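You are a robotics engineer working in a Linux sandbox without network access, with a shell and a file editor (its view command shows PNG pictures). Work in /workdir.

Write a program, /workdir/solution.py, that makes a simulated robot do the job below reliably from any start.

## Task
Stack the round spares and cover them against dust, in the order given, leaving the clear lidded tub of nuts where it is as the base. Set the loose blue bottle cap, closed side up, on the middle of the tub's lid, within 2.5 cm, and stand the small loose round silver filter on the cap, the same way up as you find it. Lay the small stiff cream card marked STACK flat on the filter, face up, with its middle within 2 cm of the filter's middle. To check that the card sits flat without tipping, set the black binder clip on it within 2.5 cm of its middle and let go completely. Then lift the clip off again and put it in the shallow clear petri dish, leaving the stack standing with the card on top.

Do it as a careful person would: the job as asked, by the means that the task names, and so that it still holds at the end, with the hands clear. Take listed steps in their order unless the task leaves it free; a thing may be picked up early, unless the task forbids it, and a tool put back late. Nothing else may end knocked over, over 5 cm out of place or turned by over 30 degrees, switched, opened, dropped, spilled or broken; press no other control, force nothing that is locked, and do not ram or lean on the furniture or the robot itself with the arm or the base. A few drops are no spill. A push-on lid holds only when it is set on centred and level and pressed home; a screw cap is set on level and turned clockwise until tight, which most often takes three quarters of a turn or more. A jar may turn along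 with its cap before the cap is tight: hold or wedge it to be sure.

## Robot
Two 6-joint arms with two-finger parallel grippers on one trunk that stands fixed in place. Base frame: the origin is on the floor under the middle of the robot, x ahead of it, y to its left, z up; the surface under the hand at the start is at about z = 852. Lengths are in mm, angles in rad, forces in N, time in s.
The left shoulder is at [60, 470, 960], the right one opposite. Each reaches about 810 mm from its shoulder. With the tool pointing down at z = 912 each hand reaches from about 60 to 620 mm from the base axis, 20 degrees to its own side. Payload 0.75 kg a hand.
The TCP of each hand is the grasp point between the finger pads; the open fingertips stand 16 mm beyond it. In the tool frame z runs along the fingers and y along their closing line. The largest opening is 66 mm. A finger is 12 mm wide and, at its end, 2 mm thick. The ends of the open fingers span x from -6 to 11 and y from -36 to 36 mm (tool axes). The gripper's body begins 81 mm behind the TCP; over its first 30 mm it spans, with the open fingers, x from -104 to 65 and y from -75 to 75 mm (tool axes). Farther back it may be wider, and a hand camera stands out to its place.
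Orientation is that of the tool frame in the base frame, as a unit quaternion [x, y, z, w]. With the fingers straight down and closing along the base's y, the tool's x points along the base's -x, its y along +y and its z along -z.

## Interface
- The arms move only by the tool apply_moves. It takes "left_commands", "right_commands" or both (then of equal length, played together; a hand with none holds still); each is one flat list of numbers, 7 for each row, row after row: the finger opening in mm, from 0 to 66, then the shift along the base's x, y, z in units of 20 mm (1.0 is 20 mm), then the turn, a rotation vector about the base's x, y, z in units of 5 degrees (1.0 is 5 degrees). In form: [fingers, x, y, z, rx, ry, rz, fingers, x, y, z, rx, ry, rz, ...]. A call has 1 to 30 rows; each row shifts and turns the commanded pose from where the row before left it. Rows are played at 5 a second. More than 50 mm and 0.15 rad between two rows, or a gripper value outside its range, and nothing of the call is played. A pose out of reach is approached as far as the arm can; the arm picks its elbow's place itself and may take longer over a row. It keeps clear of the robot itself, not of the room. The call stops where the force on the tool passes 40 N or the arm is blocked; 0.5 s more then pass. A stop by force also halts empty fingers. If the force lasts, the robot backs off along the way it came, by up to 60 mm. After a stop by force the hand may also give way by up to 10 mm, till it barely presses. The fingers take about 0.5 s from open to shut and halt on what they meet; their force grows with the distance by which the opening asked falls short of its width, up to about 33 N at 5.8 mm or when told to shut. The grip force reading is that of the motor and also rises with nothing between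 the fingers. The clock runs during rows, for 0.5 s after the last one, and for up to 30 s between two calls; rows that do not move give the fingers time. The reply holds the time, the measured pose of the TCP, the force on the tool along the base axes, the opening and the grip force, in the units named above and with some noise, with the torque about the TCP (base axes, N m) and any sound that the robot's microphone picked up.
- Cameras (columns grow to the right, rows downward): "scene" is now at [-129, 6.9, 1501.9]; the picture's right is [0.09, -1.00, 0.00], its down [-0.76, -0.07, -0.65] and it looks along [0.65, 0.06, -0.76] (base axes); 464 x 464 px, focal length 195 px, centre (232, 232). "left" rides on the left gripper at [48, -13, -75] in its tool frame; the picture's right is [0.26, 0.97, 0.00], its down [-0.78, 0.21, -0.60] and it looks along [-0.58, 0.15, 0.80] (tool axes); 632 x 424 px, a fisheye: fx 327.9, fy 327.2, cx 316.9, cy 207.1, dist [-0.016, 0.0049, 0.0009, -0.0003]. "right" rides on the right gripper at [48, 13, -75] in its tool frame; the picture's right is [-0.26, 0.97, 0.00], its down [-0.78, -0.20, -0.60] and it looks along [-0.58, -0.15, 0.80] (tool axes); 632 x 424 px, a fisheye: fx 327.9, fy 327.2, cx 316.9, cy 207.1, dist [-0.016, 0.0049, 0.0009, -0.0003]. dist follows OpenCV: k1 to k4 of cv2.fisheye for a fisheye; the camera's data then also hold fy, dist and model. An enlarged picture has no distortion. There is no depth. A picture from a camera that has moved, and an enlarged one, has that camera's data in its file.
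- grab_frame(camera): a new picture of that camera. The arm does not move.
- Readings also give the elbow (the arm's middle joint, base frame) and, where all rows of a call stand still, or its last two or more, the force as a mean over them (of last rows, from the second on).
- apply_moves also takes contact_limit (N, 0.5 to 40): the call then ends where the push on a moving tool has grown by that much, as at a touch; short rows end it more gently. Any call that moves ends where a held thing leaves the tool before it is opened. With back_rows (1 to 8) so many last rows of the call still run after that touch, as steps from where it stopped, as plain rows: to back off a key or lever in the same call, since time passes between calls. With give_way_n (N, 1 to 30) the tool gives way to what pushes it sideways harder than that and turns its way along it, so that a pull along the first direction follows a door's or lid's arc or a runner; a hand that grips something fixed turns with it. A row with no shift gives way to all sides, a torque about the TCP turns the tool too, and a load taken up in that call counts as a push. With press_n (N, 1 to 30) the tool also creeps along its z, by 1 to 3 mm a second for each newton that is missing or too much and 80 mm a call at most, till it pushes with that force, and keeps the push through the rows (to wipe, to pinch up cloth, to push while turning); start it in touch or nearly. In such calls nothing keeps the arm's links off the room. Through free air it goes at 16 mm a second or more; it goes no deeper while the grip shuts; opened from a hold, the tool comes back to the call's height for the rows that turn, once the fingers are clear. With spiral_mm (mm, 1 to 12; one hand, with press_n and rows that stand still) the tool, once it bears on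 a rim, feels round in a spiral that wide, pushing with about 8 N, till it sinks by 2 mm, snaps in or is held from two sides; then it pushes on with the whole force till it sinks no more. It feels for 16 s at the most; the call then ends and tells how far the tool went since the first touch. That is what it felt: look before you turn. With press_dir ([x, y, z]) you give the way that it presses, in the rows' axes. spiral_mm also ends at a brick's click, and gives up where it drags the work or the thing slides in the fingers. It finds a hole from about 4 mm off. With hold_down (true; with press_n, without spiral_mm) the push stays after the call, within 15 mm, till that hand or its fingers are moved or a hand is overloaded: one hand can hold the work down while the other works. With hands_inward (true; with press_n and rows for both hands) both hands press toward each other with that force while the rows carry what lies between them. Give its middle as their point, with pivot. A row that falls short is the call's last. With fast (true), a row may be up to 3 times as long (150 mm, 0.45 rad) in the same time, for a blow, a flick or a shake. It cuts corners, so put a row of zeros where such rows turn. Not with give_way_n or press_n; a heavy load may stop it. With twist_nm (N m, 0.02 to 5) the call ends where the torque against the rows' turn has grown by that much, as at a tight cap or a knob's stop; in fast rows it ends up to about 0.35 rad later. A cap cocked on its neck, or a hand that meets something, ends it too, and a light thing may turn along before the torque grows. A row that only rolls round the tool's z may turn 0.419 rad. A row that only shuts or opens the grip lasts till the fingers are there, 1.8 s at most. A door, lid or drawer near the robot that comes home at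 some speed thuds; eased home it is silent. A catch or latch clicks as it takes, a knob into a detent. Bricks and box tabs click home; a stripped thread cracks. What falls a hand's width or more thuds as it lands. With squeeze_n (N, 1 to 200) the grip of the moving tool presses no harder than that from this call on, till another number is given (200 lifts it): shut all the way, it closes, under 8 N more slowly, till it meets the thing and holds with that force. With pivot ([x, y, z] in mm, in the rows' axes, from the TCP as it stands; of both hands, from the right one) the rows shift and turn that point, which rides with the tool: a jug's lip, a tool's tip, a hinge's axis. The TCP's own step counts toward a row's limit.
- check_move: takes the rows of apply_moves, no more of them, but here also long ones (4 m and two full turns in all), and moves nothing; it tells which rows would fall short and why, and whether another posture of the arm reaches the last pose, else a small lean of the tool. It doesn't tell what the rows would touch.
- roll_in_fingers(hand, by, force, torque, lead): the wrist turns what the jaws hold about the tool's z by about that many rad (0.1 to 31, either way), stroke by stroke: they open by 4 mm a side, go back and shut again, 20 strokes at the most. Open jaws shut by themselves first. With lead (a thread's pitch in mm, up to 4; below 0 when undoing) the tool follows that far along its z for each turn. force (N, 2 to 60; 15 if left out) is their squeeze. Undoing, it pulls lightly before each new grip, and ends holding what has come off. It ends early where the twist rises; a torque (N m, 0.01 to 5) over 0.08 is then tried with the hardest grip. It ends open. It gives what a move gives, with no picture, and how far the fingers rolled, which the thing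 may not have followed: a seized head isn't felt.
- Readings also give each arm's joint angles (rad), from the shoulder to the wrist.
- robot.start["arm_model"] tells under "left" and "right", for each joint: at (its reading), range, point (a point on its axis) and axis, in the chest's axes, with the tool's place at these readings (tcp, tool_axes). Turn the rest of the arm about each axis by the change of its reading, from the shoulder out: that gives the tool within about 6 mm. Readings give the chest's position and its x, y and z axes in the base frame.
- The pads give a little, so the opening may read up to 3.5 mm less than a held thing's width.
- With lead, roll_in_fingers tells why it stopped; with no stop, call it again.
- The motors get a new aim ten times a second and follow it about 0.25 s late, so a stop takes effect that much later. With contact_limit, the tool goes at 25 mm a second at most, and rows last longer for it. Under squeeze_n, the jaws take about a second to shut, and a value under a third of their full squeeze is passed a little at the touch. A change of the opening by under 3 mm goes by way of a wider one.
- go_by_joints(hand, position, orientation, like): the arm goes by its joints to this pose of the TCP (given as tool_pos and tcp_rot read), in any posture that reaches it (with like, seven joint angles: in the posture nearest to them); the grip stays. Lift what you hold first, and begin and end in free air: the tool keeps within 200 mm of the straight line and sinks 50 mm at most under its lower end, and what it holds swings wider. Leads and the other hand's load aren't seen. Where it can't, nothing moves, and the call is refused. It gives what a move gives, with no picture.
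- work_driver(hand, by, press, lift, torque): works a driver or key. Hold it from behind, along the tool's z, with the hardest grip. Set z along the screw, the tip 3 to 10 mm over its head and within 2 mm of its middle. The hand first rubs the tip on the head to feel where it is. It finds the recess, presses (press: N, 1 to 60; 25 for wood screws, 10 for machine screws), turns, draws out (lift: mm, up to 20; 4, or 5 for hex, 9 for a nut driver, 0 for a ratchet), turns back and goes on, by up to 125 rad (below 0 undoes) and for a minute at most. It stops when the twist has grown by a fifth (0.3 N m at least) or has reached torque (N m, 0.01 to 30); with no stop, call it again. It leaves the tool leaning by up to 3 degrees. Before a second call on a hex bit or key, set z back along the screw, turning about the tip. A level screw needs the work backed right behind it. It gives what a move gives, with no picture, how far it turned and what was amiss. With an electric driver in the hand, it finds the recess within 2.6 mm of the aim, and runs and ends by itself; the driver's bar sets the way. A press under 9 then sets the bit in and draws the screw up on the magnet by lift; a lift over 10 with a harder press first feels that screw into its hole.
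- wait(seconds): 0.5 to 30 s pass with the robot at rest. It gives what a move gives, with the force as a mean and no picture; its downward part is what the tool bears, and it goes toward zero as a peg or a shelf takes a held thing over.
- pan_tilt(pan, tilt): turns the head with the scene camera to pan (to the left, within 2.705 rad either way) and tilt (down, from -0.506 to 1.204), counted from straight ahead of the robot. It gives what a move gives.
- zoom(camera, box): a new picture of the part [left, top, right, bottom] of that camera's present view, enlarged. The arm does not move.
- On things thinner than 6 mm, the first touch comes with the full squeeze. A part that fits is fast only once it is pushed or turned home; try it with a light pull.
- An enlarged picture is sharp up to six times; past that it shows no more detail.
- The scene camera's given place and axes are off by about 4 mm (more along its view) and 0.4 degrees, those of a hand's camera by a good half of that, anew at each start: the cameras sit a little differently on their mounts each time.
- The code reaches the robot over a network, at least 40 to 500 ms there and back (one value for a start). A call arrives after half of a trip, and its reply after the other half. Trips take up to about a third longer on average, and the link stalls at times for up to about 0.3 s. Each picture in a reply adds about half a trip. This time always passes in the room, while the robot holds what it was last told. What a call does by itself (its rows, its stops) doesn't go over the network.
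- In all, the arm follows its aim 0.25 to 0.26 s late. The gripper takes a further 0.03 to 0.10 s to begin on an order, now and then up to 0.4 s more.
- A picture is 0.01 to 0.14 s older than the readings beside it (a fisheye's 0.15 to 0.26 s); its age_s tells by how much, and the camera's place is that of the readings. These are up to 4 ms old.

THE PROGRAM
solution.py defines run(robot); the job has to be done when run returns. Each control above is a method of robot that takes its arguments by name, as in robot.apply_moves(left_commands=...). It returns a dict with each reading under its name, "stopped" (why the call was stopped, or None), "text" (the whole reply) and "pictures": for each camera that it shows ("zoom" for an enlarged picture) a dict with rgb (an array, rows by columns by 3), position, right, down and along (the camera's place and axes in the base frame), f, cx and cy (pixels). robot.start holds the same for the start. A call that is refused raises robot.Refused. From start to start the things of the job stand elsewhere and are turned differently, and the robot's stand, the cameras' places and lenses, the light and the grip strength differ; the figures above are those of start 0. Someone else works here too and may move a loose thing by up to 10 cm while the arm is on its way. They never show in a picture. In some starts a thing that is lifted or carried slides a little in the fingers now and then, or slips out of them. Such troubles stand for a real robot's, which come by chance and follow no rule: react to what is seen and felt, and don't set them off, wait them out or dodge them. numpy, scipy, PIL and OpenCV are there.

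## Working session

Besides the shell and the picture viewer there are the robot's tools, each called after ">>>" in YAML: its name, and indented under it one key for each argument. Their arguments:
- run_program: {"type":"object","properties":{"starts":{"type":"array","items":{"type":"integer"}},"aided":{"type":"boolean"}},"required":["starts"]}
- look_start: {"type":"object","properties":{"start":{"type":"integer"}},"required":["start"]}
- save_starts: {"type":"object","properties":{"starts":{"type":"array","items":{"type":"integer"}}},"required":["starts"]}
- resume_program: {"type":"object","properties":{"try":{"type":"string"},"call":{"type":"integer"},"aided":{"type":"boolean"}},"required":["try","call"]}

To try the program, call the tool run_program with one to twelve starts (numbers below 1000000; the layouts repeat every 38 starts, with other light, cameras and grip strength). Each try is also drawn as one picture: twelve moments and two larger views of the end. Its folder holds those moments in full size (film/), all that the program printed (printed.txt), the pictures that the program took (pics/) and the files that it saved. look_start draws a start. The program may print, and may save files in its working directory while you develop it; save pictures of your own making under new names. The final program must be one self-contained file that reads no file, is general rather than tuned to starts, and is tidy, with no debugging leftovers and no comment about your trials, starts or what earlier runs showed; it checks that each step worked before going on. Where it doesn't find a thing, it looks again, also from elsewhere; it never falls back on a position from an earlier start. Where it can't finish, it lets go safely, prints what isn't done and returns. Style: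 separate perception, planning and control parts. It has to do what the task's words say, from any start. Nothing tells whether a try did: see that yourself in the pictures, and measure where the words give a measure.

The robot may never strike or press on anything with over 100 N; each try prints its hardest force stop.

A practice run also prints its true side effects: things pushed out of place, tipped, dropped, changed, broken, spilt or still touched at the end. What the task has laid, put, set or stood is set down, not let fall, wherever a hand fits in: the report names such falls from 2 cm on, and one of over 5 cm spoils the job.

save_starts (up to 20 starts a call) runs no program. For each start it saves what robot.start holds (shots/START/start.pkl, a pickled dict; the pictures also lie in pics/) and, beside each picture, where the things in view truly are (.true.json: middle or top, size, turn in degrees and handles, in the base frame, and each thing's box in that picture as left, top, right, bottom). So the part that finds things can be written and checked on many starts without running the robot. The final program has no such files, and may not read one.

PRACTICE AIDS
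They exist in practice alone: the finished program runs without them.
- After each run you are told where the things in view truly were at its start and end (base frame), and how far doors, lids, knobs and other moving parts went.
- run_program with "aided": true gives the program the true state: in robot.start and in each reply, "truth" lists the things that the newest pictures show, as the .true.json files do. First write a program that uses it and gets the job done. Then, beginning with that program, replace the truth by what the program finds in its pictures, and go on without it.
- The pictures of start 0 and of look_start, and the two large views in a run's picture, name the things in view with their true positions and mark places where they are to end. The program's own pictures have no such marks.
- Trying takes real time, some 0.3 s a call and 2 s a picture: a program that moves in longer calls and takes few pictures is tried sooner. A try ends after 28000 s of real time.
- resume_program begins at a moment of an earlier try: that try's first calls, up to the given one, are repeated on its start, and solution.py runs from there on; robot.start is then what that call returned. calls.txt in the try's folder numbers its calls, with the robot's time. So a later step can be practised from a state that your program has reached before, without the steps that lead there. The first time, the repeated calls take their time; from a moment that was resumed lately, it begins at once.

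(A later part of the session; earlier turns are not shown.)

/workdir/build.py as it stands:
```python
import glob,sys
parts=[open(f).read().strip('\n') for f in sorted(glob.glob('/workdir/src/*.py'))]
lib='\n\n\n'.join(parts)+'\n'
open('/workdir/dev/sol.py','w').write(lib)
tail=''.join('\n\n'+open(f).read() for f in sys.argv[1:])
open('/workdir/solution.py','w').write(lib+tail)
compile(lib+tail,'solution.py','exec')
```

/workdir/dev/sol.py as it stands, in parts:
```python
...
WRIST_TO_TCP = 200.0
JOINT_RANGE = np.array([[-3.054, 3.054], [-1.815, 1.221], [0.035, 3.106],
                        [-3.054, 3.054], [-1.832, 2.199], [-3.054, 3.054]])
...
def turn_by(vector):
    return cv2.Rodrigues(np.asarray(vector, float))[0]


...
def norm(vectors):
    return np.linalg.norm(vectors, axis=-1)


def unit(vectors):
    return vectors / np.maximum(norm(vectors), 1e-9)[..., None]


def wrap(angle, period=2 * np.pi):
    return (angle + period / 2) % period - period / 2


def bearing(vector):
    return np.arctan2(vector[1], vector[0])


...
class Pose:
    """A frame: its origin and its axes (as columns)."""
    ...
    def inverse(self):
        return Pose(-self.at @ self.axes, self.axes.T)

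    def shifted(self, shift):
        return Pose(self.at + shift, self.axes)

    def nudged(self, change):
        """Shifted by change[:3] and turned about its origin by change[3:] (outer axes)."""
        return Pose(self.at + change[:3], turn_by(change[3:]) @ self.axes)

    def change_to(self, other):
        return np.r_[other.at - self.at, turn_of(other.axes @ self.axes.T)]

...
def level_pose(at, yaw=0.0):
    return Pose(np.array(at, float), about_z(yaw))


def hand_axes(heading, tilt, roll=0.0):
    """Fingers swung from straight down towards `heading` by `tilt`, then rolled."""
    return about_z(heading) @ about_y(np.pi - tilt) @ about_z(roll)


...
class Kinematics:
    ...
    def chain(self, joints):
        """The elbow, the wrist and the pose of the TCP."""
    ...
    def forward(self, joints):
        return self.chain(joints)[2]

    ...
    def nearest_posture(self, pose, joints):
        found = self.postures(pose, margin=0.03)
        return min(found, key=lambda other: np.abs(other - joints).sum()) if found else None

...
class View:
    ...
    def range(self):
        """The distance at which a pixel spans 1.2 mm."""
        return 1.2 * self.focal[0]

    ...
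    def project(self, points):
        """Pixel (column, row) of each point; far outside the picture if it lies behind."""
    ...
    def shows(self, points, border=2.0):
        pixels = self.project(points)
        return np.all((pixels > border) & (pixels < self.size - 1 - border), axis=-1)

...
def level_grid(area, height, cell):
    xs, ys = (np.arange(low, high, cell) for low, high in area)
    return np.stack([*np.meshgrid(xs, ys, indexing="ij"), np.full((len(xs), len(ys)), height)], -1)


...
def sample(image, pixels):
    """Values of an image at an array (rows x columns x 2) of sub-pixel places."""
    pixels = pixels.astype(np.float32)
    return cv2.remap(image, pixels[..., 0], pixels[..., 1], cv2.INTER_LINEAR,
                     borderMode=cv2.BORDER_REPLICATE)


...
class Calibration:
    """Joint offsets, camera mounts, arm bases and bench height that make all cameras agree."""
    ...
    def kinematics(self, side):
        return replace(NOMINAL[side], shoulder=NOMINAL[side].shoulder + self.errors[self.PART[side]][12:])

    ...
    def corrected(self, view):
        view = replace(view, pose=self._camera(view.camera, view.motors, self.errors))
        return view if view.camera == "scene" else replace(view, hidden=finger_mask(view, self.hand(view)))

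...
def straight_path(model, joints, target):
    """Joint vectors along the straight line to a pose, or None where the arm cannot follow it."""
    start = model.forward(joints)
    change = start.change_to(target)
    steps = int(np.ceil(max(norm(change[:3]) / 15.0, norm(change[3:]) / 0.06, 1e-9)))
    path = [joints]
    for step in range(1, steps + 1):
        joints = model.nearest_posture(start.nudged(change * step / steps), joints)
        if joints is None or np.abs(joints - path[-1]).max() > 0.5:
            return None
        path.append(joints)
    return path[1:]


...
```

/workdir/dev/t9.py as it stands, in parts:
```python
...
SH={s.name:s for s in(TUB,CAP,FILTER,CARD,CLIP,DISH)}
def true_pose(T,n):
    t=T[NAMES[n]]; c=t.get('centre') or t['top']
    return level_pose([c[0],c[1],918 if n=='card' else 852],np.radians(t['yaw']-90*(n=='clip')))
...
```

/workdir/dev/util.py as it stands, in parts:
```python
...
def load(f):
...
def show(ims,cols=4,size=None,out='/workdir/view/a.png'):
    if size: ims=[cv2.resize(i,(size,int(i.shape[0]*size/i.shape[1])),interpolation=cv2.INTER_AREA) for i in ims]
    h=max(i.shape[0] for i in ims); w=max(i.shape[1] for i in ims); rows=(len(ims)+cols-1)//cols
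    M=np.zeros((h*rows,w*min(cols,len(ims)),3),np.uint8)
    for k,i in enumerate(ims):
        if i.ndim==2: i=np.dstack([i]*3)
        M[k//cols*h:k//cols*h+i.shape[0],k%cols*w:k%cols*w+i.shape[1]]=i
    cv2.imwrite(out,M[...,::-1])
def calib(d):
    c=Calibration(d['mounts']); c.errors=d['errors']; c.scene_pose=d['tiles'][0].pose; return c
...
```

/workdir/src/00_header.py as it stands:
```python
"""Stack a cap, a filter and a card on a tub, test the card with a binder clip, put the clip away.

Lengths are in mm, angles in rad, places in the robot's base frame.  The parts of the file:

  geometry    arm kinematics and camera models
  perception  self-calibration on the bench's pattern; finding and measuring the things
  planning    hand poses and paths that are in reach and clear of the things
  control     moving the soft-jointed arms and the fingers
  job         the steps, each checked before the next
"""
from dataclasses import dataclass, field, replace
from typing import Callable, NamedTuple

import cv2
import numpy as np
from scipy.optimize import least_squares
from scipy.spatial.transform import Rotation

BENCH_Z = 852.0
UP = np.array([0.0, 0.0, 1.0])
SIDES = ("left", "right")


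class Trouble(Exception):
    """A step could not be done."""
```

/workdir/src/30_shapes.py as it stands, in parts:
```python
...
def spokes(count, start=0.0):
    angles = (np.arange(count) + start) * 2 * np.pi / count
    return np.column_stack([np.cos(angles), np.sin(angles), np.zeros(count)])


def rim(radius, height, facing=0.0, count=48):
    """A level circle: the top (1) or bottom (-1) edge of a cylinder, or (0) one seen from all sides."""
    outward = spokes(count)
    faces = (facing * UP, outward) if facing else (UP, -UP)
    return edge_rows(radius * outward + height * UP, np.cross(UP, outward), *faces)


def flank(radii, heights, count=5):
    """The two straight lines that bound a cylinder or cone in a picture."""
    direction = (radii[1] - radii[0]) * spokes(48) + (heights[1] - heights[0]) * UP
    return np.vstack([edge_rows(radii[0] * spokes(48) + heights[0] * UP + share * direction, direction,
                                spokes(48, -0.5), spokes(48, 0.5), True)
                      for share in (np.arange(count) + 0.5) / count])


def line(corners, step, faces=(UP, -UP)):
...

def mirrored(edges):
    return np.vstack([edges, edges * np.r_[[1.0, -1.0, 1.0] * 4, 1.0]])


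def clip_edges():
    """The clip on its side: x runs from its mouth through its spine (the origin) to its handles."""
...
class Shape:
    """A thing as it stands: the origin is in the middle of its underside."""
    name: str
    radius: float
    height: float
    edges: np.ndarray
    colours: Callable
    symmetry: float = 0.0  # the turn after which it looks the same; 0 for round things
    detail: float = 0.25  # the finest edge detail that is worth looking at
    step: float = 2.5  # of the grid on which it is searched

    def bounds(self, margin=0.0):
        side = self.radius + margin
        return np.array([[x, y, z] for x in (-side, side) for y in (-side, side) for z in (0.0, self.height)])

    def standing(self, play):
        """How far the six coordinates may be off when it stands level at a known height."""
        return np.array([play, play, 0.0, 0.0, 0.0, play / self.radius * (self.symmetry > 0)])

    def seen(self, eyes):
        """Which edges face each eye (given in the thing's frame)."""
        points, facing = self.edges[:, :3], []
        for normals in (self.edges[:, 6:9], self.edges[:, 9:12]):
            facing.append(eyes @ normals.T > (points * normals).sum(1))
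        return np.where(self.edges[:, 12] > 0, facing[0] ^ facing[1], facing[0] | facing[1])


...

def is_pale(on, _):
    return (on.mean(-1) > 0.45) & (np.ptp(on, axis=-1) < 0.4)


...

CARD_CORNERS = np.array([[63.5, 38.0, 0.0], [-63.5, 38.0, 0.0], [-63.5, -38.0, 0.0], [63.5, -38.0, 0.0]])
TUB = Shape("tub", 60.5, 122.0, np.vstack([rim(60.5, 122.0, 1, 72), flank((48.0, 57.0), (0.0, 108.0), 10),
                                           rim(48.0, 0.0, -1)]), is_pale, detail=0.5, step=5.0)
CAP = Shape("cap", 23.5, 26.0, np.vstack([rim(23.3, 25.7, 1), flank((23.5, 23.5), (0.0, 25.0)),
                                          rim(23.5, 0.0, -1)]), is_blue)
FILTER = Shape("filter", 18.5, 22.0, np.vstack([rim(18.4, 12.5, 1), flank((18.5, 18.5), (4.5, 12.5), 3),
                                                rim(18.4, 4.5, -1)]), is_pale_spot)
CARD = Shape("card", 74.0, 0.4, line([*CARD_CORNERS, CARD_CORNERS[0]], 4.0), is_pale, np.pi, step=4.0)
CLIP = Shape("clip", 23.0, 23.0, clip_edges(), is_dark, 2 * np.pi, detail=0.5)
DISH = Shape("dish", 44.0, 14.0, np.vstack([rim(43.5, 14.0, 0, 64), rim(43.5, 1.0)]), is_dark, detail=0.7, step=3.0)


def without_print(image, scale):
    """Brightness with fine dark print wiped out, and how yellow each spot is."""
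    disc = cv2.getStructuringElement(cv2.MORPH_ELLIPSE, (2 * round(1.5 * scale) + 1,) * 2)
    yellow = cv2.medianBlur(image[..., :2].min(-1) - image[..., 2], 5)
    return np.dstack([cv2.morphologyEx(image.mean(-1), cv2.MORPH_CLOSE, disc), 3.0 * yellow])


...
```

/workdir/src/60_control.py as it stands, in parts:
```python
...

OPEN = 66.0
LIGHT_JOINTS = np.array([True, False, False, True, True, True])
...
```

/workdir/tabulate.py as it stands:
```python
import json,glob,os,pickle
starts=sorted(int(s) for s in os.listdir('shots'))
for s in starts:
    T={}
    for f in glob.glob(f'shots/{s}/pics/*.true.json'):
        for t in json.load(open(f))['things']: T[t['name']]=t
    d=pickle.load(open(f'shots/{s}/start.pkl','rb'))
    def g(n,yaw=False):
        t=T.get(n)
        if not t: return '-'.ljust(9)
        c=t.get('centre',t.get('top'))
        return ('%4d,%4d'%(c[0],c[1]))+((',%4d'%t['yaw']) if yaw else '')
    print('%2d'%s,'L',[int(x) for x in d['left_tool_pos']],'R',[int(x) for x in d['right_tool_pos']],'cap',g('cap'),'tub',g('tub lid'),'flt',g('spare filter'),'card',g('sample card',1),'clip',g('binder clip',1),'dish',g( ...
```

```bash
cd /workdir && python3 tabulate.py; cat dev/util.py dev/t9.py dev/t11.py; ls shots | head -60; ls runs
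```

```text
 0 L [307, 176, 1128] R [277, -85, 1097] cap  600, 250 tub  581, 148 flt  495, 333 card  420,-205, -90 clip  483, -32,  76 dish  333, 158 [0.0, 1.0, 0.004, -0.001]
 1 L [195, 697, 1196] R [273, -95, 1098] cap  600, 200 tub  635,  54 flt  392, 239 card  420,-255, -90 clip  498,-122,-145 dish  402,  94 [0.0, 1.0, -0.002, 0.0]
 2 L [315, 160, 1098] R [280, -73, 1097] cap  600, 250 tub  435,  42 flt  424, 308 card  420,-205, -90 clip  481, -87,  51 dish  454, 217 [0.0, 1.0, 0.004, -0.004]
 3 L [195, 697, 1198] R [275, -91, 1097] cap  600, 200 tub  559,  75 flt  415, 253 card  420,-255, -90 clip  424,-162,  40 dish  404,  91 [0.0, 1.0, -0.002, -0.001]
 4 L [212, 689, 1091] R [287, -41, 1097] cap  650, 300 tub  647, 178 flt  470, 424 card  470,-155, -90 clip  544,  -8,-136 dish  400, 214 [0.0, 1.0, -0.011, -0.008]
 5 L [169, 712, 1198] R [266, -114, 1098] cap  550, 250 tub  540, 127 flt  478, 366 card  370,-205, -90 clip  381,-114, -11 dish  354,  71 [0.002, 1.0, 0.002, 0.0]
 6 L [263, 641, 1196] R [263, -120, 1098] cap  650, 200 tub  657,  83 flt  392, 195 card  470,-255, -90 clip  545,-152, 172 dish  495,   4 [-0.001, 1.0, 0.0, -0.001]
 7 L [290, 598, 1227] R [265, -115, 1098] cap  650, 200 tub  620,  85 flt  504, 265 card  470,-255, -90 clip -         dish  402,  49 [0.135, 0.991, -0.015, 0.013]
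 8 L [253, 652, 1219] R [271, -101, 1098] cap  600, 200 tub  564,  61 flt  490, 284 card  420,-255, -90 clip  477,-159, 172 dish  378, 144 [0.001, 1.0, 0.0, 0.002]
 9 L [254, 654, 1093] R [264, -118, 1098] cap  650, 250 tub  577,  87 flt  576, 215 card  470,-205, -90 clip  458,-117, 174 dish  408,  24 [0.0, 1.0, -0.01, -0.01]
10 L [182, 709, 1193] R [266, -113, 1098] cap  550, 250 tub  617,  95 flt  457, 140 card  370,-205, -90 clip  389,-108, -60 dish  274, 181 [-0.001, 1.0, -0.01, -0.006]
11 L [333, 253, 1098] R [286, -46, 1097] cap  650, 300 tub  664, 173 flt  557, 365 card  470,-155, -90 clip  553, -28,  41 dish  483, 157 [0.001, 1.0, 0.003, -0.004]
12 L [274, 95, 1098] R [298, -190, 1145] cap  550, 200 tub  547,  85 flt  312, 156 card  370,-255, -90 clip  460,-121, 163 dish  352,  -9 [0.001, 1.0, 0.005, -0.003]
13 L [315, 162, 1098] R [282, -69, 1097] cap  550, 250 tub  622,  99 flt  453, 388 card  370,-205, -90 clip  420, -95, 139 dish  412,  -5 [0.0, 1.0, 0.004, -0.003]
14 L [167, 713, 1199] R [268, -110, 1098] cap  550, 250 tub  587, 134 flt  316, 267 card  370,-205, -90 clip  447, -56, 148 dish  339, 142 [0.0, 1.0, 0.001, 0.002]
16 L [183, 705, 1196] R [277, -84, 1097] cap  550, 250 tub  628,  76 flt  437, 292 card  370,-205, -90 clip  469,-149,-123 dish  376,  71 [-0.001, 1.0, 0.002, -0.001]
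17 L [213, 686, 1193] R [315, -161, 1098] cap  600, 200 tub  542,  68 flt  342, 177 card  420,-255, -90 clip  423,-174,  42 dish  466, -63 [-0.001, 1.0, -0.002, -0.003]
18 L [192, 699, 1200] R [262, -123, 1125] cap  600, 200 tub  555,  73 flt  438, 281 card  420,-255, -90 clip  448, -89,  -6 dish  319,  39 [-0.001, 1.0, -0.001, -0.002]
19 L [303, 183, 1126] R [274, -94, 1097] cap  600, 250 tub  677, 127 flt  531, 305 card  420,-205, -90 clip  476, -68, -23 dish  447, 173 [0.001, 1.0, 0.004, -0.003]
20 L [178, 706, 1193] R [280, -71, 1097] cap  550, 250 tub  509, 110 flt  313, 334 card  370,-205, -90 clip  419,-109, 106 dish  319, -18 [0.001, 1.0, -0.004, -0.002]
21 L [262, 625, 1137] R [272, -99, 1098] cap  600, 250 tub  681, 103 flt  372, 292 card  420,-205, -90 clip  633,-256,-153 dish  347, 112 [0.088, 0.996, -0.008, 0.023]
23 L [307, 176, 1099] R [272, -98, 1098] cap  550, 250 tub  538,  97 flt  375, 244 card  370,-205, -90 clip  366,-120,  60 dish  332,  28 [0.001, 1.0, 0.004, -0.003]
25 L [307, 177, 1123] R [264, -118, 1098] cap  600, 250 tub  478, 150 flt  512, 255 card  420,-205, -90 clip  553,-185, 173 dish  425,  16 [0.001, 1.0, 0.004, -0.003]
26 L [258, 628, 1123] R [280, -75, 1097] cap  600, 250 tub  667, 120 flt  445, 288 card  420,-205, -90 clip  490, -99,-108 dish  411, 152 [0.095, 0.995, 0.015, 0.035]
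27 L [248, 657, 1128] R [269, -107, 1098] cap  600, 250 tub  661,  86 flt  487, 218 card  420,-205, -90 clip  507, -60, -82 dish  486,  39 [0.003, 1.0, 0.003, 0.001]
28 L [307, 175, 1122] R [263, -122, 1097] cap  550, 250 tub  600,  92 flt  475, 211 card  370,-205, -90 clip  439, -58,-113 dish  415, 111 [0.001, 1.0, 0.003, -0.003]
29 L [254, 651, 1230] R [314, -162, 1123] cap  600, 250 tub  575,  80 flt  520, 207 card  420,-205, -90 clip  481,-116, -65 dish  430,   3 [0.001, 1.0, 0.001, 0.002]
30 L [308, 175, 1122] R [277, -85, 1098] cap  600, 250 tub  551, 128 flt  486, 341 card  420,-205, -90 clip  428,-121, -36 dish  315, 214 [0.0, 1.0, 0.005, -0.003]
31 L [336, 249, 1098] R [287, -40, 1097] cap  600, 300 tub  581, 132 flt  520, 400 card  420,-155, -90 clip  535,-129,  99 dish  358, 168 [0.0, 1.0, 0.004, -0.003]
33 L [231, 676, 1131] R [281, -70, 1097] cap  650, 300 tub  661, 153 flt  388, 259 card  470,-155, -90 clip  499, -21, 129 dish  378,  83 [0.0, 1.0, -0.011, -0.009]
34 L [341, 243, 1099] R [282, -67, 1097] cap  600, 300 tub  642, 197 flt  370, 334 card  420,-155, -90 clip  426, -52, 159 dish  484,  87 [0.0, 1.0, 0.003, -0.002]
35 L [282, 66, 1097] R [301, -185, 1121] cap  550, 200 tub  578,  91 flt  431, 178 card  370,-255, -90 clip  421,-141,  95 dish  323, -45 [0.0, 1.0, 0.006, -0.003]
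37 L [185, 704, 1197] R [275, -92, 1127] cap  550, 200 tub  491,  71 flt  363, 318 card  370,-255, -90 clip  392,-142,-111 dish  346, 151 [-0.002, 1.0, 0.001, 0.001]
38 L [229, 674, 1199] R [284, -58, 1097] cap  600, 250 tub  581, 148 flt  495, 333 card  420,-205, -90 clip  483, -32,  76 dish  333, 158 [0.001, 1.0, 0.001, 0.002]
53 L [260, 621, 1142] R [271, -102, 1119] cap  600, 250 tub  688,  87 flt  495, 336 card  420,-205, -90 clip  515,-134, 162 dish  361,  56 [0.068, 0.997, -0.018, 0.01]
import sys,pickle,glob,os,time
sys.path.insert(0,'/workdir/dev')
from sol import *
np.set_printoptions(suppress=True,linewidth=200,precision=2)
def load(f):
    def conv(o):
        if isinstance(o,dict):
            if '__view' in o: return View(**{k:conv(v) for k,v in o.items() if k!='__view'})
            if '__pose' in o: return Pose(o['at'],o['axes'])
            return {k:conv(v) for k,v in o.items()}
        if isinstance(o,list): return [conv(x) for x in o]
        return o
    return conv(pickle.load(open(f,'rb')))
def ring(c,r,z,n=72):
    a=np.linspace(0,2*np.pi,n); return np.c_[c[0]+r*np.cos(a),c[1]+r*np.sin(a),np.full(n,z)]
def draw(view,lines=(),dots=(),scale=1,gamma=1,text=None):
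    im=view.rgb if gamma==1 else (255*(view.rgb/255.)**gamma).astype(np.uint8)
    im=cv2.resize(im,None,fx=scale,fy=scale,interpolation=cv2.INTER_CUBIC).copy()
    for l in lines:
        u=(view.project(l)+.5)*scale-.5; cv2.polylines(im,[(u*16).astype(np.int32)],False,(255,0,0),1,cv2.LINE_AA,4)
    for l in dots:
        for u in ((view.project(l)+.5)*scale-.5).reshape(-1,2): cv2.circle(im,(int(u[0]*16),int(u[1]*16)),12,(255,0,0),-1,cv2.LINE_AA,4)
    if text: cv2.putText(im,text,(3,14),cv2.FONT_HERSHEY_SIMPLEX,.45,(255,255,0),1,cv2.LINE_AA)
    return im
def show(ims,cols=4,size=None,out='/workdir/view/a.png'):
    if size: ims=[cv2.resize(i,(size,int(i.shape[0]*size/i.shape[1])),interpolation=cv2.INTER_AREA) for i in ims]
    h=max(i.shape[0] for i in ims); w=max(i.shape[1] for i in ims); rows=(len(ims)+cols-1)//cols
    M=np.zeros((h*rows,w*min(cols,len(ims)),3),np.uint8)
    for k,i in enumerate(ims):
        if i.ndim==2: i=np.dstack([i]*3)
        M[k//cols*h:k//cols*h+i.shape[0],k%cols*w:k%cols*w+i.shape[1]]=i
    cv2.imwrite(out,M[...,::-1])
def calib(d):
    c=Calibration(d['mounts']); c.errors=d['errors']; c.scene_pose=d['tiles'][0].pose; return c
def free_pose(cal,v):
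    v=cal.corrected(v); p0=v.pose
    for reach in (8,3,3):
        s=cal._sight(v,reach)
        if s is None: return None
        own,sr=s; P=cal._spots(sr,cal.errors)
        r=least_squares(lambda x:(unit(v.pose.nudged(x).inward(P))-own).ravel()/.002,np.zeros(6),loss='soft_l1',x_scale=[1,1,1,.005,.005,.005])
        v=replace(v,pose=v.pose.nudged(r.x))
    return p0.change_to(v.pose),len(own),np.sqrt(np.diag(np.linalg.inv(r.jac.T@r.jac)))*np.std(r.fun)
from util import *
NAMES={'tub':'tub lid','cap':'cap','filter':'spare filter','card':'sample card','clip':'binder clip','dish':'weighing dish'}
SH={s.name:s for s in(TUB,CAP,FILTER,CARD,CLIP,DISH)}
def true_pose(T,n):
    t=T[NAMES[n]]; c=t.get('centre') or t['top']
    return level_pose([c[0],c[1],918 if n=='card' else 852],np.radians(t['yaw']-90*(n=='clip')))
def edges_of(v,s,p): return p.outward(s.edges[s.seen(p.inward(v.pose.at)),:3])
def crop(v,s,p,size=300,dots=True,text=None,gamma=.8,m=1.25):
    u=v.project(p.outward(s.bounds())); c=(u.min(0)+u.max(0))/2; h=(u.max(0)-u.min(0)).max()/2*m; k=size/(2*h)
    im=cv2.warpAffine(v.rgb,np.array([[k,0,size/2-k*c[0]],[0,k,size/2-k*c[1]]]),(size,size),flags=cv2.INTER_CUBIC)
    im=(255*(im/255.)**gamma).astype(np.uint8)
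    if dots:
        for q in (v.project(edges_of(v,s,p))-c)*k+size/2: cv2.circle(im,(int(q[0]*16),int(q[1]*16)),10,(255,0,0),-1,cv2.LINE_AA,4)
    if text: cv2.putText(im,text,(3,14),0,.45,(255,255,0),1,cv2.LINE_AA)
    return im
if __name__=='__main__':
  n=sys.argv[1]; s=SH[n]; ims=[]
  for run in sorted(glob.glob('../runs/009_start*')):
    d=load(run+'/survey.pkl'); cal=calib(d); tp=true_pose(d['truth'],n); t0=time.time(); F=[]
    step={'tub':5,'card':5,'dish':3}.get(n,2.5)
    G=level_grid(((220,780),(-400,520)),tp.at[2],step).reshape(-1,3)
    for v in d['tiles']:
        v=cal.corrected(v); F+=[(q,p,v) for q,p in candidates(v,s,G,step)]
    F.sort(key=lambda f:-f[0]); good=[f for f in F if norm(f[1].at-tp.at)<12]; bad=[f for f in F if norm(f[1].at-tp.at)>=12]
    print(run[-7:],'t %.1f'%(time.time()-t0),'true',[('%.2f'%q,(p.at-tp.at)[:2].round(1).tolist(),int(np.degrees(wrap(p.yaw-tp.yaw,s.symmetry))) if s.symmetry else '') for q,p,v in good[:2]],'false',[('%.2f'%q,p.at[:2].round().tolist()) for q,p,v in bad[:2]])
    for L in(good,bad):
        ims.append(crop(L[0][2],s,L[0][1],250,text='%s %.2f'%(run[-7:],L[0][0])) if L else np.zeros((250,250,3),np.uint8))
  show(ims,6)
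from t9 import *
for n in sys.argv[1].split(','):
  s=SH[n]; ims=[]; print(n)
  for run in sorted(glob.glob('../runs/009_start*')):
    d=load(run+'/survey.pkl'); cal=calib(d); tp=true_pose(d['truth'],n); t0=time.time(); F=[]
    G=level_grid(((220,780),(-400,520)),tp.at[2],s.step).reshape(-1,3)
    V=[cal.corrected(v) for v in d['tiles']+d['views']]
    for v in (V if n=="clip" else V[:9]): F+=[(f,v) for f in candidates(v,s,G)]
    t1=time.time(); F.sort(key=lambda f:-f[0].quality); K=[]
    for f,v in F:
        if all(norm(f.pose.at-k.pose.at)>8 or abs(wrap(f.pose.yaw-k.pose.yaw,s.symmetry or 1e-3))>.3 for k,_ in K): K.append((f,v))
    F=[(confirmed(V,s,f.pose),f.quality,v) for f,v in K[:6]]; F.sort(key=lambda f:-f[0].quality)
    good=[f for f in F if norm(f[0].pose.at-tp.at)<12]; bad=[f for f in F if norm(f[0].pose.at-tp.at)>=12]
    print(run[-7:],'t %.1f %.1f'%(t1-t0,time.time()-t1),'true',[('%.2f %.2f'%(f.quality,q),v.camera,(f.pose.at-tp.at)[:2].round(1).tolist(),int(np.degrees(wrap(f.pose.yaw-tp.yaw,s.symmetry))) if s.symmetry else '') for f,q,v in good[:1]],'false',[('%.2f %.2f'%(f.quality,q),f.pose.at[:2].round().tolist()) for f,q,v in bad[:2]])
    for L in(good,bad):
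        ims.append(crop(L[0][2],s,L[0][0].pose,250,text='%s %.2f'%(run[-7:],L[0][0].quality)) if L else np.zeros((250,250,3),np.uint8))
  show(ims,6,out='/workdir/view/%s.png'%n)
0
1
10
11
12
13
14
16
17
18
19
2
20
21
23
25
26
27
28
29
3
30
31
33
34
35
37
38
4
5
53
6
7
8
9
003_start0
004_start0
004_start19
005_start0
005_start12
006_start0
007_start19
007_start37
008_start0
009_start1
009_start10
009_start2
009_start21
009_start25
009_start27
009_start35
009_start4
009_start53
009_start6
009_start7
009_start9
```

View /workdir/start0/pics/000_scene.png

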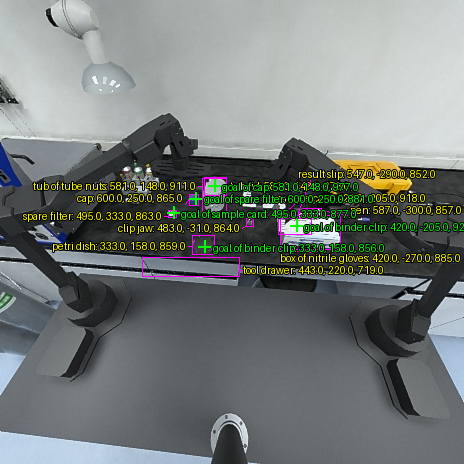

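```bash
cd /workdir/dev && cat > t13.py <<'E'
from t9 import *
def ortho(run,z=852,cell=1.0):
    d=load(run+'/survey.pkl'); cal=calib(d)
    G=level_grid(((200,800),(-480,600)),z,cell)[::-1,::-1]
    out=np.zeros(G.shape,np.uint8); best=np.full(G.shape[:2],-1e9)
    for v in d['tiles']:
        v=cal.corrected(v); u=v.project(G); s=-np.abs(u-v.size/2).max(-1); ok=v.shows(G)&(s>best)
        out[ok]=sample(v.rgb,u)[ok]; best[ok]=s[ok]
    return (255*(out/255.)**.75).astype(np.uint8)
if __name__=='__main__':
    show([ortho('../runs/009_start'+s) for s in sys.argv[1:]],1)
E
python3 t13.py 9 21; python3 - <<'E'
import json,glob
t=json.load(open(glob.glob('/workdir/shots/0/pics/*scene.true.json')[0]))
for x in (t if isinstance(t,list) else t.get('things',t)): print(x)
E
```

```text
{'name': 'cap', 'centre': [600.0, 250.0, 865.0], 'size': [47.0, 47.0, 26.0], 'yaw': -90.0, 'tilt': 0, 'foot_top_z': [852.0, 878.0], 'box': [189, 194, 198, 205]}
{'name': 'tub lid', 'centre': [581.0, 148.0, 973.0], 'size': [121.0, 121.0, 4.0], 'yaw': 81.0, 'tilt': 0, 'foot_top_z': [971.0, 974.0], 'box': [204, 177, 226, 195]}
{'name': 'spare filter', 'centre': [495.0, 333.0, 863.0], 'size': [37.0, 37.0, 22.0], 'yaw': -175.0, 'tilt': 0, 'foot_top_z': [852.0, 874.0], 'box': [168, 210, 176, 217]}
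{'name': 'sample card', 'centre': [420.0, -205.0, 918.0], 'size': [127.0, 76.0, 0.0], 'yaw': -90.0, 'tilt': 0, 'foot_top_z': [918.0, 918.0], 'box': [278, 218, 311, 234]}
{'name': 'binder clip', 'centre': [483.0, -32.0, 858.0], 'size': [26.0, 41.0, 13.0], 'yaw': 76.0, 'tilt': 0, 'foot_top_z': [852.0, 864.0]}
{'name': 'weighing dish', 'top': [333.0, 158.0, 856.0], 'size': [61.0, 61.0], 'yaw': -134.0}
{'name': 'petri dish', 'centre': [333.0, 158.0, 859.0], 'size': [88.0, 88.0, 14.0], 'yaw': -134.0, 'tilt': 0, 'foot_top_z': [852.0, 866.0], 'box': [192, 235, 214, 254]}
{'name': 'box of nitrile gloves', 'centre': [420.0, -270.0, 885.0], 'size': [215.0, 122.0, 66.0], 'yaw': -90.0, 'tilt': 0, 'foot_top_z': [852.0, 918.0], 'box': [280, 215, 340, 249]}
{'name': 'clip jaw', 'centre': [483.0, -31.0, 864.0], 'handles': [[500.0, -36.0, 874.0]], 'moves': 'turns', 'axis': [0.24, 0.97, 0.0], 'pivot': [482.0, -31.0, 864.0], 'now': -0.0, 'shut_open': [0.0, 35.0], 'box': [246, 218, 253, 226]}
{'name': 'tub of tube nuts', 'centre': [581.0, 148.0, 911.0], 'size': [116.0, 113.0, 118.0], 'yaw': 81.0, 'tilt': 0, 'foot_top_z': [852.0, 970.0], 'box': [202, 178, 226, 212]}
{'name': 'mains connector', 'centre': [554.0, -61.0, 860.0], 'size': [25.0, 17.0, 52.0], 'yaw': 0.0, 'tilt': 90, 'foot_top_z': [852.0, 869.0]}
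{'name': 'result slip', 'centre': [547.0, -290.0, 852.0], 'corners': [[572.0, -370.0, 853.0], [572.0, -210.0, 852.0], [522.0, -210.0, 852.0], [522.0, -370.0, 852.0]], 'top_z': 853.0, 'own_corners': [[522.0, -210.0, 852.0], [522.0, -370.0, 852.0], [572.0, -370.0, 853.0], [572.0, -210.0, 852.0]], 'lies_open': 1.0, 'box': [298, 212, 322, 217]}
{'name': 'tool drawer', 'centre': [443.0, 220.0, 719.0], 'handles': [[302.0, 220.0, 804.0]], 'moves': 'slides', 'axis': [-1.0, 0.0, 0.0], 'now': 0.0, 'shut_open': [0.0, 360.0], 'box': [142, 257, 239, 276]}
{'name': 'pen', 'centre': [587.0, -300.0, 857.0], 'size': [142.0, 12.0, 10.0], 'yaw': -90.0, 'tilt': 0, 'foot_top_z': [852.0, 862.0], 'box': [302, 208, 321, 211]}
```

View /workdir/view/a.png

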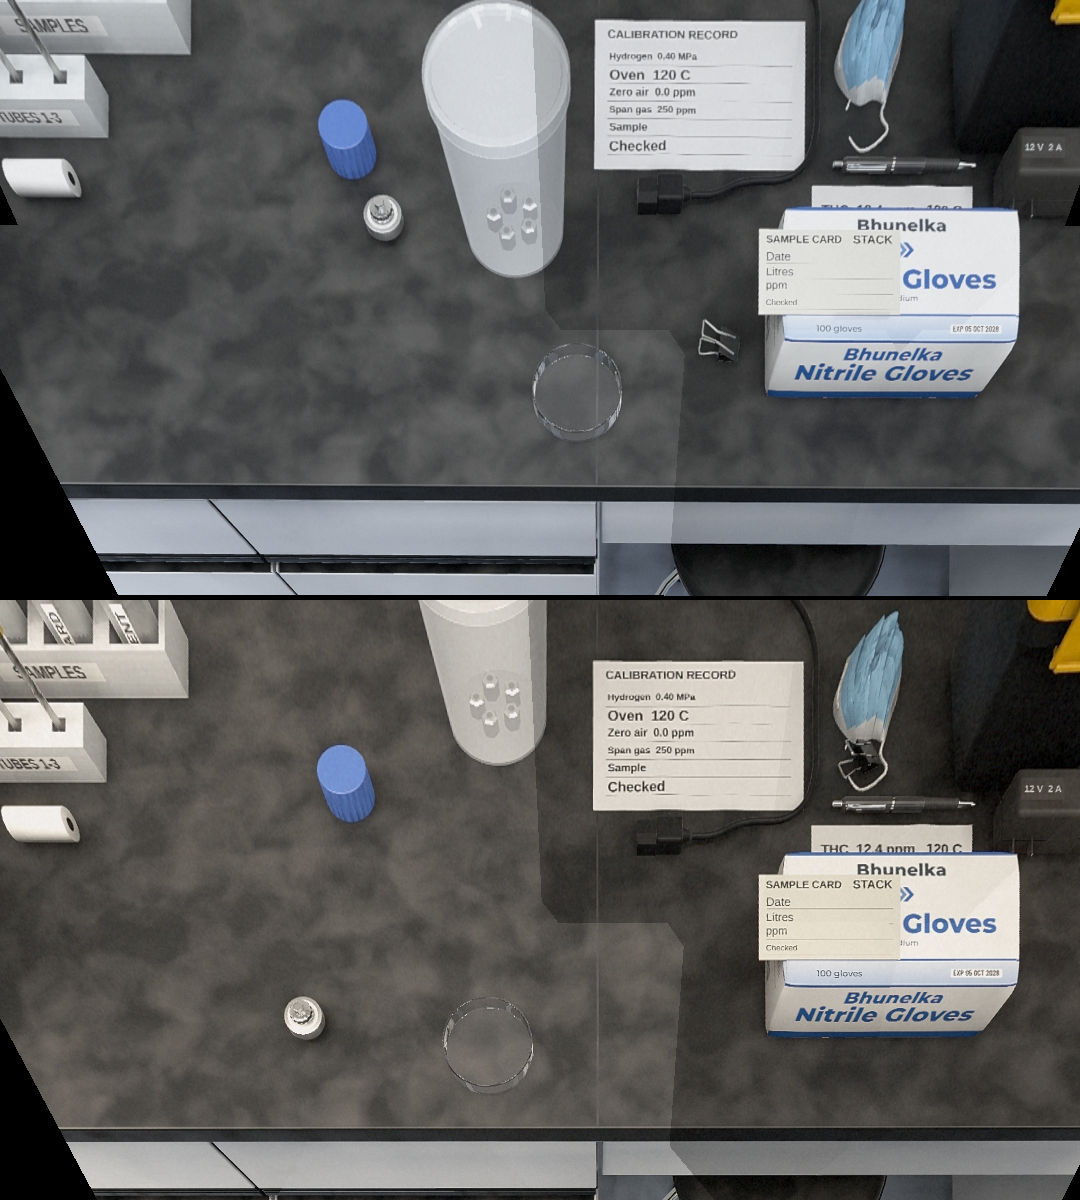

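```bash
cd /workdir && python3 - <<'E'
import re
p='src/30_shapes.py'; s=open(p).read()
s=s.replace('''    edges: np.ndarray
    colours: Callable
''','''    edges: np.ndarray
    colours: Callable
    half: tuple = None  # half its length and width, unless it is round
    wall: float = 0.0  # of a hollow thing
''')
s=s.replace('''    def standing(self, play):''','''    def distance(self, points):
        """How far each point (given in the thing's frame) is outside it."""
        if self.half is None:
            beside = norm(points[..., :2]) - self.radius
        else:
            over = np.abs(points[..., :2]) - self.half
            beside = norm(np.maximum(over, 0.0)) + np.minimum(over.max(-1), 0.0)
        if self.wall:
            beside = np.maximum(beside, -beside - self.wall)
        above = np.abs(points[..., 2] - self.height / 2) - self.height / 2
        return np.hypot(np.maximum(beside, 0.0), np.maximum(above, 0.0)) + np.minimum(np.maximum(beside, above), 0.0)

    def standing(self, play):''')
old=s[s.index('CARD_CORNERS = '):s.index('def without_print')]
new='''TUB = Shape("tub", 60.5, 122.0, np.vstack([rim(60.5, 122.0, 1, 72), flank((48.0, 57.0), (0.0, 108.0), 10),
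                                           rim(48.0, 0.0, -1)]), is_pale, detail=0.5, step=5.0)
CAP = Shape("cap", 23.5, 26.0, np.vstack([rim(23.3, 25.7, 1), flank((23.5, 23.5), (0.0, 25.0)),
                                          rim(23.5, 0.0, -1)]), is_blue)
FILTER = Shape("filter", 18.5, 22.0, np.vstack([rim(18.4, 14.3, 1), flank((18.5, 18.5), (6.3, 14.3), 3),
                                                rim(18.4, 6.3, -1)]), is_pale_spot)
CARD = Shape("card", 74.0, 0.4, rectangle(63.5, 38.0, 0.2, 4.0), is_pale,
             half=(63.5, 38.0), symmetry=np.pi, step=4.0)
BOX = Shape("glove box", 124.0, 66.0, block_edges(107.5, 61.0, 66.0), is_bright,
            half=(107.5, 61.0), symmetry=np.pi, detail=0.8, step=6.0)
CLIP = Shape("clip", 23.0, 23.0, clip_edges(), is_dark, half=(20.0, 13.0), symmetry=2 * np.pi, detail=0.5)
DISH = Shape("dish", 44.0, 14.0, np.vstack([rim(43.5, 14.0, 0, 64), rim(43.5, 1.0)]), is_dark,
             wall=4.0, detail=0.7, step=3.0)


'''
s=s.replace(old,new)
s=s.replace('''def mirrored(edges):''','''def rectangle(length, width, height, step):
    return line([(length, width, height), (-length, width, height), (-length, -width, height),
                 (length, -width, height), (length, width, height)], step)


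def block_edges(length, width, height):
    rows = []
    for outward in spokes(4):
        along = np.cross(UP, outward)
        ends = [(outward + sign * along) * [length, width, 0.0] for sign in (-1.0, 1.0)]
        rows += [line([end + height * UP for end in ends], 8.0, (UP, outward)),
                 line(ends, 8.0, (outward, outward)),
                 line([ends[1], ends[1] + height * UP], 8.0, (outward, along))]
    return np.vstack(rows)


def mirrored(edges):''')
s=s.replace('''def is_pale(on, _):
    return (on.mean(-1) > 0.45) & (np.ptp(on, axis=-1) < 0.4)
''','''def is_bright(on, _):
    return on.mean(-1) > 0.45


def is_pale(on, around):
    return is_bright(on, around) & (np.ptp(on, axis=-1) < 0.4)
''')
open(p,'w').write(s)
E
cat > src/50_planning.py <<'E'
# ======================================================================================
# Planning
# ======================================================================================

OPEN = 66.0
PINCH = np.array([2.5, 0.0, 12.0])  # where the fingertips meet, in the hand's frame
STAND_OFF = 55.0  # how far behind its grip the hand stops for a last look
RISE = 14.0  # the last part of the way down, which the wrist does alone
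LEEWAY = 20.0  # clearance beyond which more is worth nothing


def block_surface(*spans, step=16.0):
    ticks = [np.linspace(low, high, int(np.ceil((high - low) / step)) + 1) for low, high in spans]
    points = np.stack(np.meshgrid(*ticks), -1).reshape(-1, 3)
    return points[(points[..., None] == np.array(spans)).any((1, 2))]


def finger_surface():
    """Points of the finger on the +y side when it is shut."""
    levels, sides = (-76, -55, -40, 16), ((-20, -26, -21, -3), (20, 26, 18, 8), (8, 7, 6, 0), (28, 28, 26, 2))
    points = []
    for z in (16, 10, 2, -8, -18, -29, -40, -55, -66, -76):
        back, front, inner, outer = (np.interp(z, levels, side) for side in sides)
        points += [(x, y, z) for x in (back, (back + front) / 2, front) for y in (inner, outer)]
    return np.array(points)


FINGER = finger_surface()
PALM = np.vstack([block_surface((-32, 22), (-76, 76), (-105, -73)), block_surface((-40, 25), (-30, 30), (-200, -105)),
                  block_surface((-115, -60), (-26, 26), (-141, -94)), block_surface((41, 65), (-26, 26), (-97, -73))])


class Room:
    """What is known to be where."""

    def __init__(self, calibration):
        self.calibration = calibration
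        self.places = {}

    @property
    def bench(self):
        return self.calibration.bench

    def distance(self, points, without=()):
        """How far each point is from the bench and the things."""
        return np.min([points[:, 2] - self.bench] + [shape.distance(pose.inward(points))
                      for shape, pose in self.places.items() if shape not in without], axis=0)

    def clearances(self, model, joints, opening, without=()):
        """The room that is left round the fingers, and round the rest of the arm."""
        elbow, wrist, hand = model.chain(joints)
        finger = FINGER + [0.0, opening / 2, 0.0]
        fingers = self.distance(hand.outward(np.vstack([finger, finger * [1.0, -1.0, 1.0]])), without)
        palm = hand.outward(PALM)
        forearm = self.distance(np.linspace(wrist, elbow, 8)) - 45.0
        return fingers.min(), min(self.distance(palm).min(), palm[:, 2].min() - self.bench - 10.0, forearm.min())

    def load_clearance(self, hand, load):
        shape, grip = load
        return self.distance((hand @ grip.inverse()).outward(shape.edges[:, :3]), (shape,)).min()


def pinching(point, axes):
    """The hand's pose with its fingertips on this point."""
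    return Pose(np.array(point, float) - axes @ PINCH, axes)


def pitched_up(hand, rise):
    """The hand turned about the wrist so that its fingertips rise by so much."""
    along = hand.axes[:, 2]
    tilt = np.arccos(-along[2])
    turn = turn_by(unit(np.cross(along, UP)) * (np.arccos(-along[2] - rise / WRIST_TO_TCP) - tilt))
    return Pose(hand.at + WRIST_TO_TCP * (turn @ along - along), turn @ hand.axes)


def backed_off(hand, distance):
    return hand.shifted(-distance * hand.axes[:, 2])


def posture(model, hand):
    """The joints for this pose, well away from a stretched elbow and a straight wrist; else None."""
    return next((joints for joints in model.postures(hand, 0.15) if joints[2] > 0.5 and joints[4] > 0.3), None)


def awkwardness(model, joints):
    hand = model.forward(joints)
    aside = np.cross(unit((hand.at - model.shoulder) * [1.0, 1.0, 0.0]), hand.axes[:, 2])[2]
    return (2.0 * aside ** 2 + 3.0 * max(0.0, 0.85 - joints[2]) + 3.0 * max(0.0, 0.6 - joints[4])
            + max(0.0, np.abs(joints[[3, 5]]).max() - 2.2))


class Grip(NamedTuple):
    """A way to hold a thing."""
    hand: Pose  # in the thing's frame
    opening: float  # of the fingers before and after
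    cost: float = 0.0
    prising: Pose = Pose(np.zeros(3))  # how the thing moves as the fingers shut


TILTS = np.radians([25.0, 35.0, 42.0, 47.0, 51.0, 54.0, 57.0])
HEADINGS = np.radians(np.arange(-180.0, 180.0, 7.5))


def tilt_cost(tilt):
    return 6.0 * (tilt - np.radians(45.0)) ** 2


def round_grips(height, opening):
    return [Grip(pinching((0.0, 0.0, height), hand_axes(0.0, tilt)), opening, tilt_cost(tilt)) for tilt in TILTS]


def clip_grips():
    """Across the body, from the mouth's side or from the handles' side."""
    return [Grip(pinching((x, 0.0, 9.0), hand_axes(heading, tilt)), 44.0, tilt_cost(tilt))
            for heading, x in ((0.0, -5.0), (np.pi, -3.0)) for tilt in TILTS]


def card_grips():
    """Flat on an edge that juts out; the lower finger lifts that edge as the fingers shut."""
    grips = []
    for inward in spokes(4):
        half = np.abs(inward[:2]) @ CARD.half
        hinge = Pose(half * inward)
        for lift, depth, swerve in product((20.0, 28.0, 36.0), (16.0, 12.0), np.radians(np.arange(-45, 46, 7.5))):
            prising = hinge @ Pose(np.zeros(3), turn_by(np.cross(UP, inward) * lift / half / 2)) @ hinge.inverse()
            axes = hand_axes(bearing(inward) + swerve, np.pi / 2, CARD_ROLL)
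            hand = pinching((depth - 4.0 - half) * inward, axes)
            grips.append(Grip(hand, OPEN, swerve ** 2 + lift / 40.0 - depth / 4.0 + 4.0, prising))
    return grips


CARD_ROLL = np.pi / 2
GRIPS = {CAP: round_grips(15.0, OPEN), FILTER: round_grips(10.5, 58.0), CARD: card_grips(), CLIP: clip_grips()}


def pick_poses(shape, pose, grip):
    """The hand at its last look, just before it is there, and there."""
    hand = pose @ grip.prising @ grip.hand
    if shape is CARD:
        ready = pitched_up(hand, -10.0)
        return backed_off(ready, 35.0), ready, hand
    ready = pitched_up(hand, RISE)
    return backed_off(ready, STAND_OFF), ready, hand


def place_poses(shape, pose, grip):
    """The hand above the place, at it, and drawn back from it."""
    hand = pose @ grip.hand
    clear = backed_off(hand, 45.0) if shape is CARD else pitched_up(hand, 45.0)
    return pitched_up(hand, 30.0), hand, clear


class Plan(NamedTuple):
    cost: float
    grip: Grip
    pose: Pose  # of the thing


class Planner:
    """Chooses grips and routes for one arm."""

    def __init__(self, room, side):
        self.room, self.side = room, side

    @property
    def model(self):
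        return self.room.calibration.kinematics(self.side)

    def pick(self, shape, grip):
        """The best way to take a thing with this grip, or None."""
        pose = self.room.places[shape]
        poses = [pose] if shape.symmetry else [level_pose(pose.at, heading) for heading in HEADINGS]
        return self._best(Plan(grip.cost + self._cost(pick_poses(shape, pose, grip), grip.opening, shape), grip, pose)
                          for pose in poses)

    def place(self, shape, grip, spot):
        """The best way to set a thing down with its middle on this spot, or None."""
        opening = CARD_RELEASE if shape is CARD else grip.opening
        poses = [resting(shape, spot, heading) for heading in HEADINGS]
        return self._best(Plan(self._cost(place_poses(shape, pose, grip), opening, shape), grip, pose)
                          for pose in poses)

    def transfer(self, shape, spot):
        """The best way to take a thing such that it can be set down on this spot, or None."""
        picks = sorted(filter(None, (self.pick(shape, grip) for grip in GRIPS[shape])), key=lambda plan: plan.cost)
        places = [self.place(shape, pick.grip, spot) for pick in picks[:14]]
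        return self._best(pick._replace(cost=pick.cost + place.cost) for pick, place in zip(picks, places) if place)

    def route(self, start, goal, opening, load=None):
        """Joint vectors that lead to `goal` over everything, as low as is safe."""
        def clearance(joints):
            room = min(self.room.clearances(self.model, joints, opening, load[:1] if load else ()))
            return min(room, self.room.load_clearance(self.model.forward(joints), load)) if load else room

        ends = [(self.model.forward(joints).at, clearance(joints)) for joints in (start, goal)]

        def is_clear(joints):
            at = self.model.forward(joints).at
            return clearance(joints) > min([30.0] + [room - 4.0 + 0.15 * norm(at - end) for end, room in ends])

        lifts = np.outer((0.0, 0.08, 0.16, 0.25, 0.35, 0.5), [0.0, -1.0, 0.0, 0.0, 0.0, 0.0])
        for up, down in sorted(product(lifts, lifts), key=lambda pair: norm(pair[0]) + norm(pair[1])):
            knots = [start, start + up, goal + down, goal]
            path = [joints for a, b in zip(knots, knots[1:])
                    for joints in np.linspace(a, b, int(np.abs(b - a).max() / 0.04) + 2)[1:]]
            if min(joints[1] for joints in knots) > JOINT_RANGE[1, 0] and all(map(is_clear, path)):
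                return path
        raise Trouble(f"there is no clear way for the {self.side} arm")

    def _cost(self, hands, opening, shape):
        postures = []
        for hand in hands:
            postures.append(posture(self.model, hand))
            if postures[-1] is None or np.abs(postures[-1] - postures[0]).max() > 1.2:
                return np.inf
        cost = max(awkwardness(self.model, joints) for joints in postures)
        if cost > 5.0:
            return np.inf
        fingers, arm = np.min([self.room.clearances(self.model, joints, opening, (shape,))
                               for joints in postures], axis=0)
        if fingers < 1.5 or arm < 6.0:
            return np.inf
        return cost + 3.0 / fingers + 3.0 * (1.0 - min(arm, LEEWAY) / LEEWAY) ** 2

    @staticmethod
    def _best(plans):
        return min((plan for plan in plans if np.isfinite(plan.cost)), key=lambda plan: plan.cost, default=None)


CARD_RELEASE = 24.0
BALANCE = {CLIP: np.array([-4.0, 0.0, 0.0])}  # the point of the underside that the weight rests on


def resting(shape, spot, yaw):
    """The pose of a thing that stands with its weight on this spot."""
    return level_pose(spot, yaw) @ Pose(-BALANCE.get(shape, np.zeros(3)))


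def straight_path(model, joints, target):
    """Joint vectors along the straight line to a pose, or None where the arm cannot follow it."""
    start = model.forward(joints)
    change = start.change_to(target)
    steps = int(np.ceil(max(norm(change[:3]) / 15.0, norm(change[3:]) / 0.06, 1e-9)))
    path = [joints]
    for step in range(1, steps + 1):
        joints = model.nearest_posture(start.nudged(change * step / steps), joints)
        if joints is None or np.abs(joints - path[-1]).max() > 0.5:
            return None
        path.append(joints)
    return path[1:]
E
sed -i 's/^OPEN = 66.0$//' src/60_control.py && sed -i 's/^from typing import/from itertools import product\nfrom typing import/' src/00_header.py && python3 build.py
cat > dev/t14.py <<'E'
from t9 import *
import json
def truths(n):
    T={}
    for f in glob.glob('/workdir/shots/%d/pics/*.true.json'%n):
        t=json.load(open(f))
        for x in (t if isinstance(t,list) else t.get('things',t)): T[x['name']]=x
    return T
def room_of(n):
    T=truths(n); cal=Calibration({}); r=Room(cal)
    if n==7: T['binder clip']={'centre':[581,-223,858],'yaw':0}
    for k,s in SH.items(): r.places[s]=true_pose(T,k)
    b=T['box of nitrile gloves']; r.places[BOX]=level_pose([*b['centre'][:2],852],np.radians(b['yaw']))
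    return r
def desc(P,shape,plan,poses):
    if plan is None: return 'NONE'
    h=poses(shape,plan.pose,plan.grip)[2 if poses is pick_poses else 1]; j=posture(P.model,h); a=h.axes[:,2]
    return 'c%.1f t%d off%d'%(plan.cost,round(np.degrees(np.arccos(-a[2]))),np.degrees(wrap(bearing(a)-bearing(h.at-P.model.shoulder))))
if __name__=='__main__':
  for n in [int(a) for a in sys.argv[1:]] or sorted(int(d) for d in os.listdir('/workdir/shots')):
    r=room_of(n); P=Planner(r,'left'); out=[]; t0=time.time()
    tub=r.places[TUB].at; spot=tub+122*UP; d=(P.model.shoulder-tub)*[1,1,0]; spot=spot+unit(d)*np.clip(norm(d)-690,0,14)
    for s in (CAP,FILTER,CARD,CLIP):
        plan=P.transfer(s,spot)
        pl=plan and P.place(s,plan.grip,spot)
        out.append('%s[%s | %s]'%(s.name,desc(P,s,plan,pick_poses),desc(P,s,pl,place_poses)))
        r.places[s]=pl.pose if pl else level_pose(spot); spot=spot+s.height*UP
    print(n,'%.0fs'%(time.time()-t0),*out)
E
cd dev && python3 t14.py 0 2 9 12 21 53; python3 -c "
from util import *
print(hand_axes(0,np.pi/2,np.pi/2), len(PALM))"
```

```text
0 2s cap[c1.6 t35 off-53 | c0.4 t35 off-13] filter[c1.7 t35 off-35 | c0.4 t35 off1] card[c2.7 t77 off-22 | c0.6 t90 off-23] clip[c2.8 t35 off36 | c1.2 t35 off1]
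2 1s cap[c1.3 t35 off29 | c0.5 t35 off18] filter[c1.8 t35 off-36 | c0.6 t35 off-18] card[c3.3 t79 off16 | c0.7 t90 off25] clip[NONE | NONE]
9 1s cap[c1.0 t35 off20 | c0.4 t35 off0] filter[c1.6 t35 off-33 | c0.4 t35 off0] card[c3.1 t78 off-17 | c0.6 t90 off-26] clip[NONE | NONE]
12 1s cap[c1.2 t35 off-31 | c0.4 t35 off-14] filter[c1.7 t35 off36 | c0.4 t35 off0] card[c3.0 t77 off-17 | c0.6 t90 off-24] clip[NONE | NONE]
21 1s cap[c1.8 t47 off-30 | c0.9 t47 off8] filter[c2.7 t47 off30 | c1.0 t47 off-6] card[c2.7 t77 off-22 | c0.6 t90 off-24] clip[NONE | NONE]
[[ 0. -0.  1.]
 [ 1.  0.  0.]
 [-0.  1.  0.]] 412Traceback (most recent call last):
  File "/workdir/dev/t14.py", line 21, in <module>
    r=room_of(n); P=Planner(r,'left'); out=[]; t0=time.time()
  File "/workdir/dev/t14.py", line 13, in room_of
    b=T['box of nitrile gloves']; r.places[BOX]=level_pose([*b['centre'][:2],852],np.radians(b['yaw']))
      ~^^^^^^^^^^^^^^^^^^^^^^^^^
KeyError: 'box of nitrile gloves'
```

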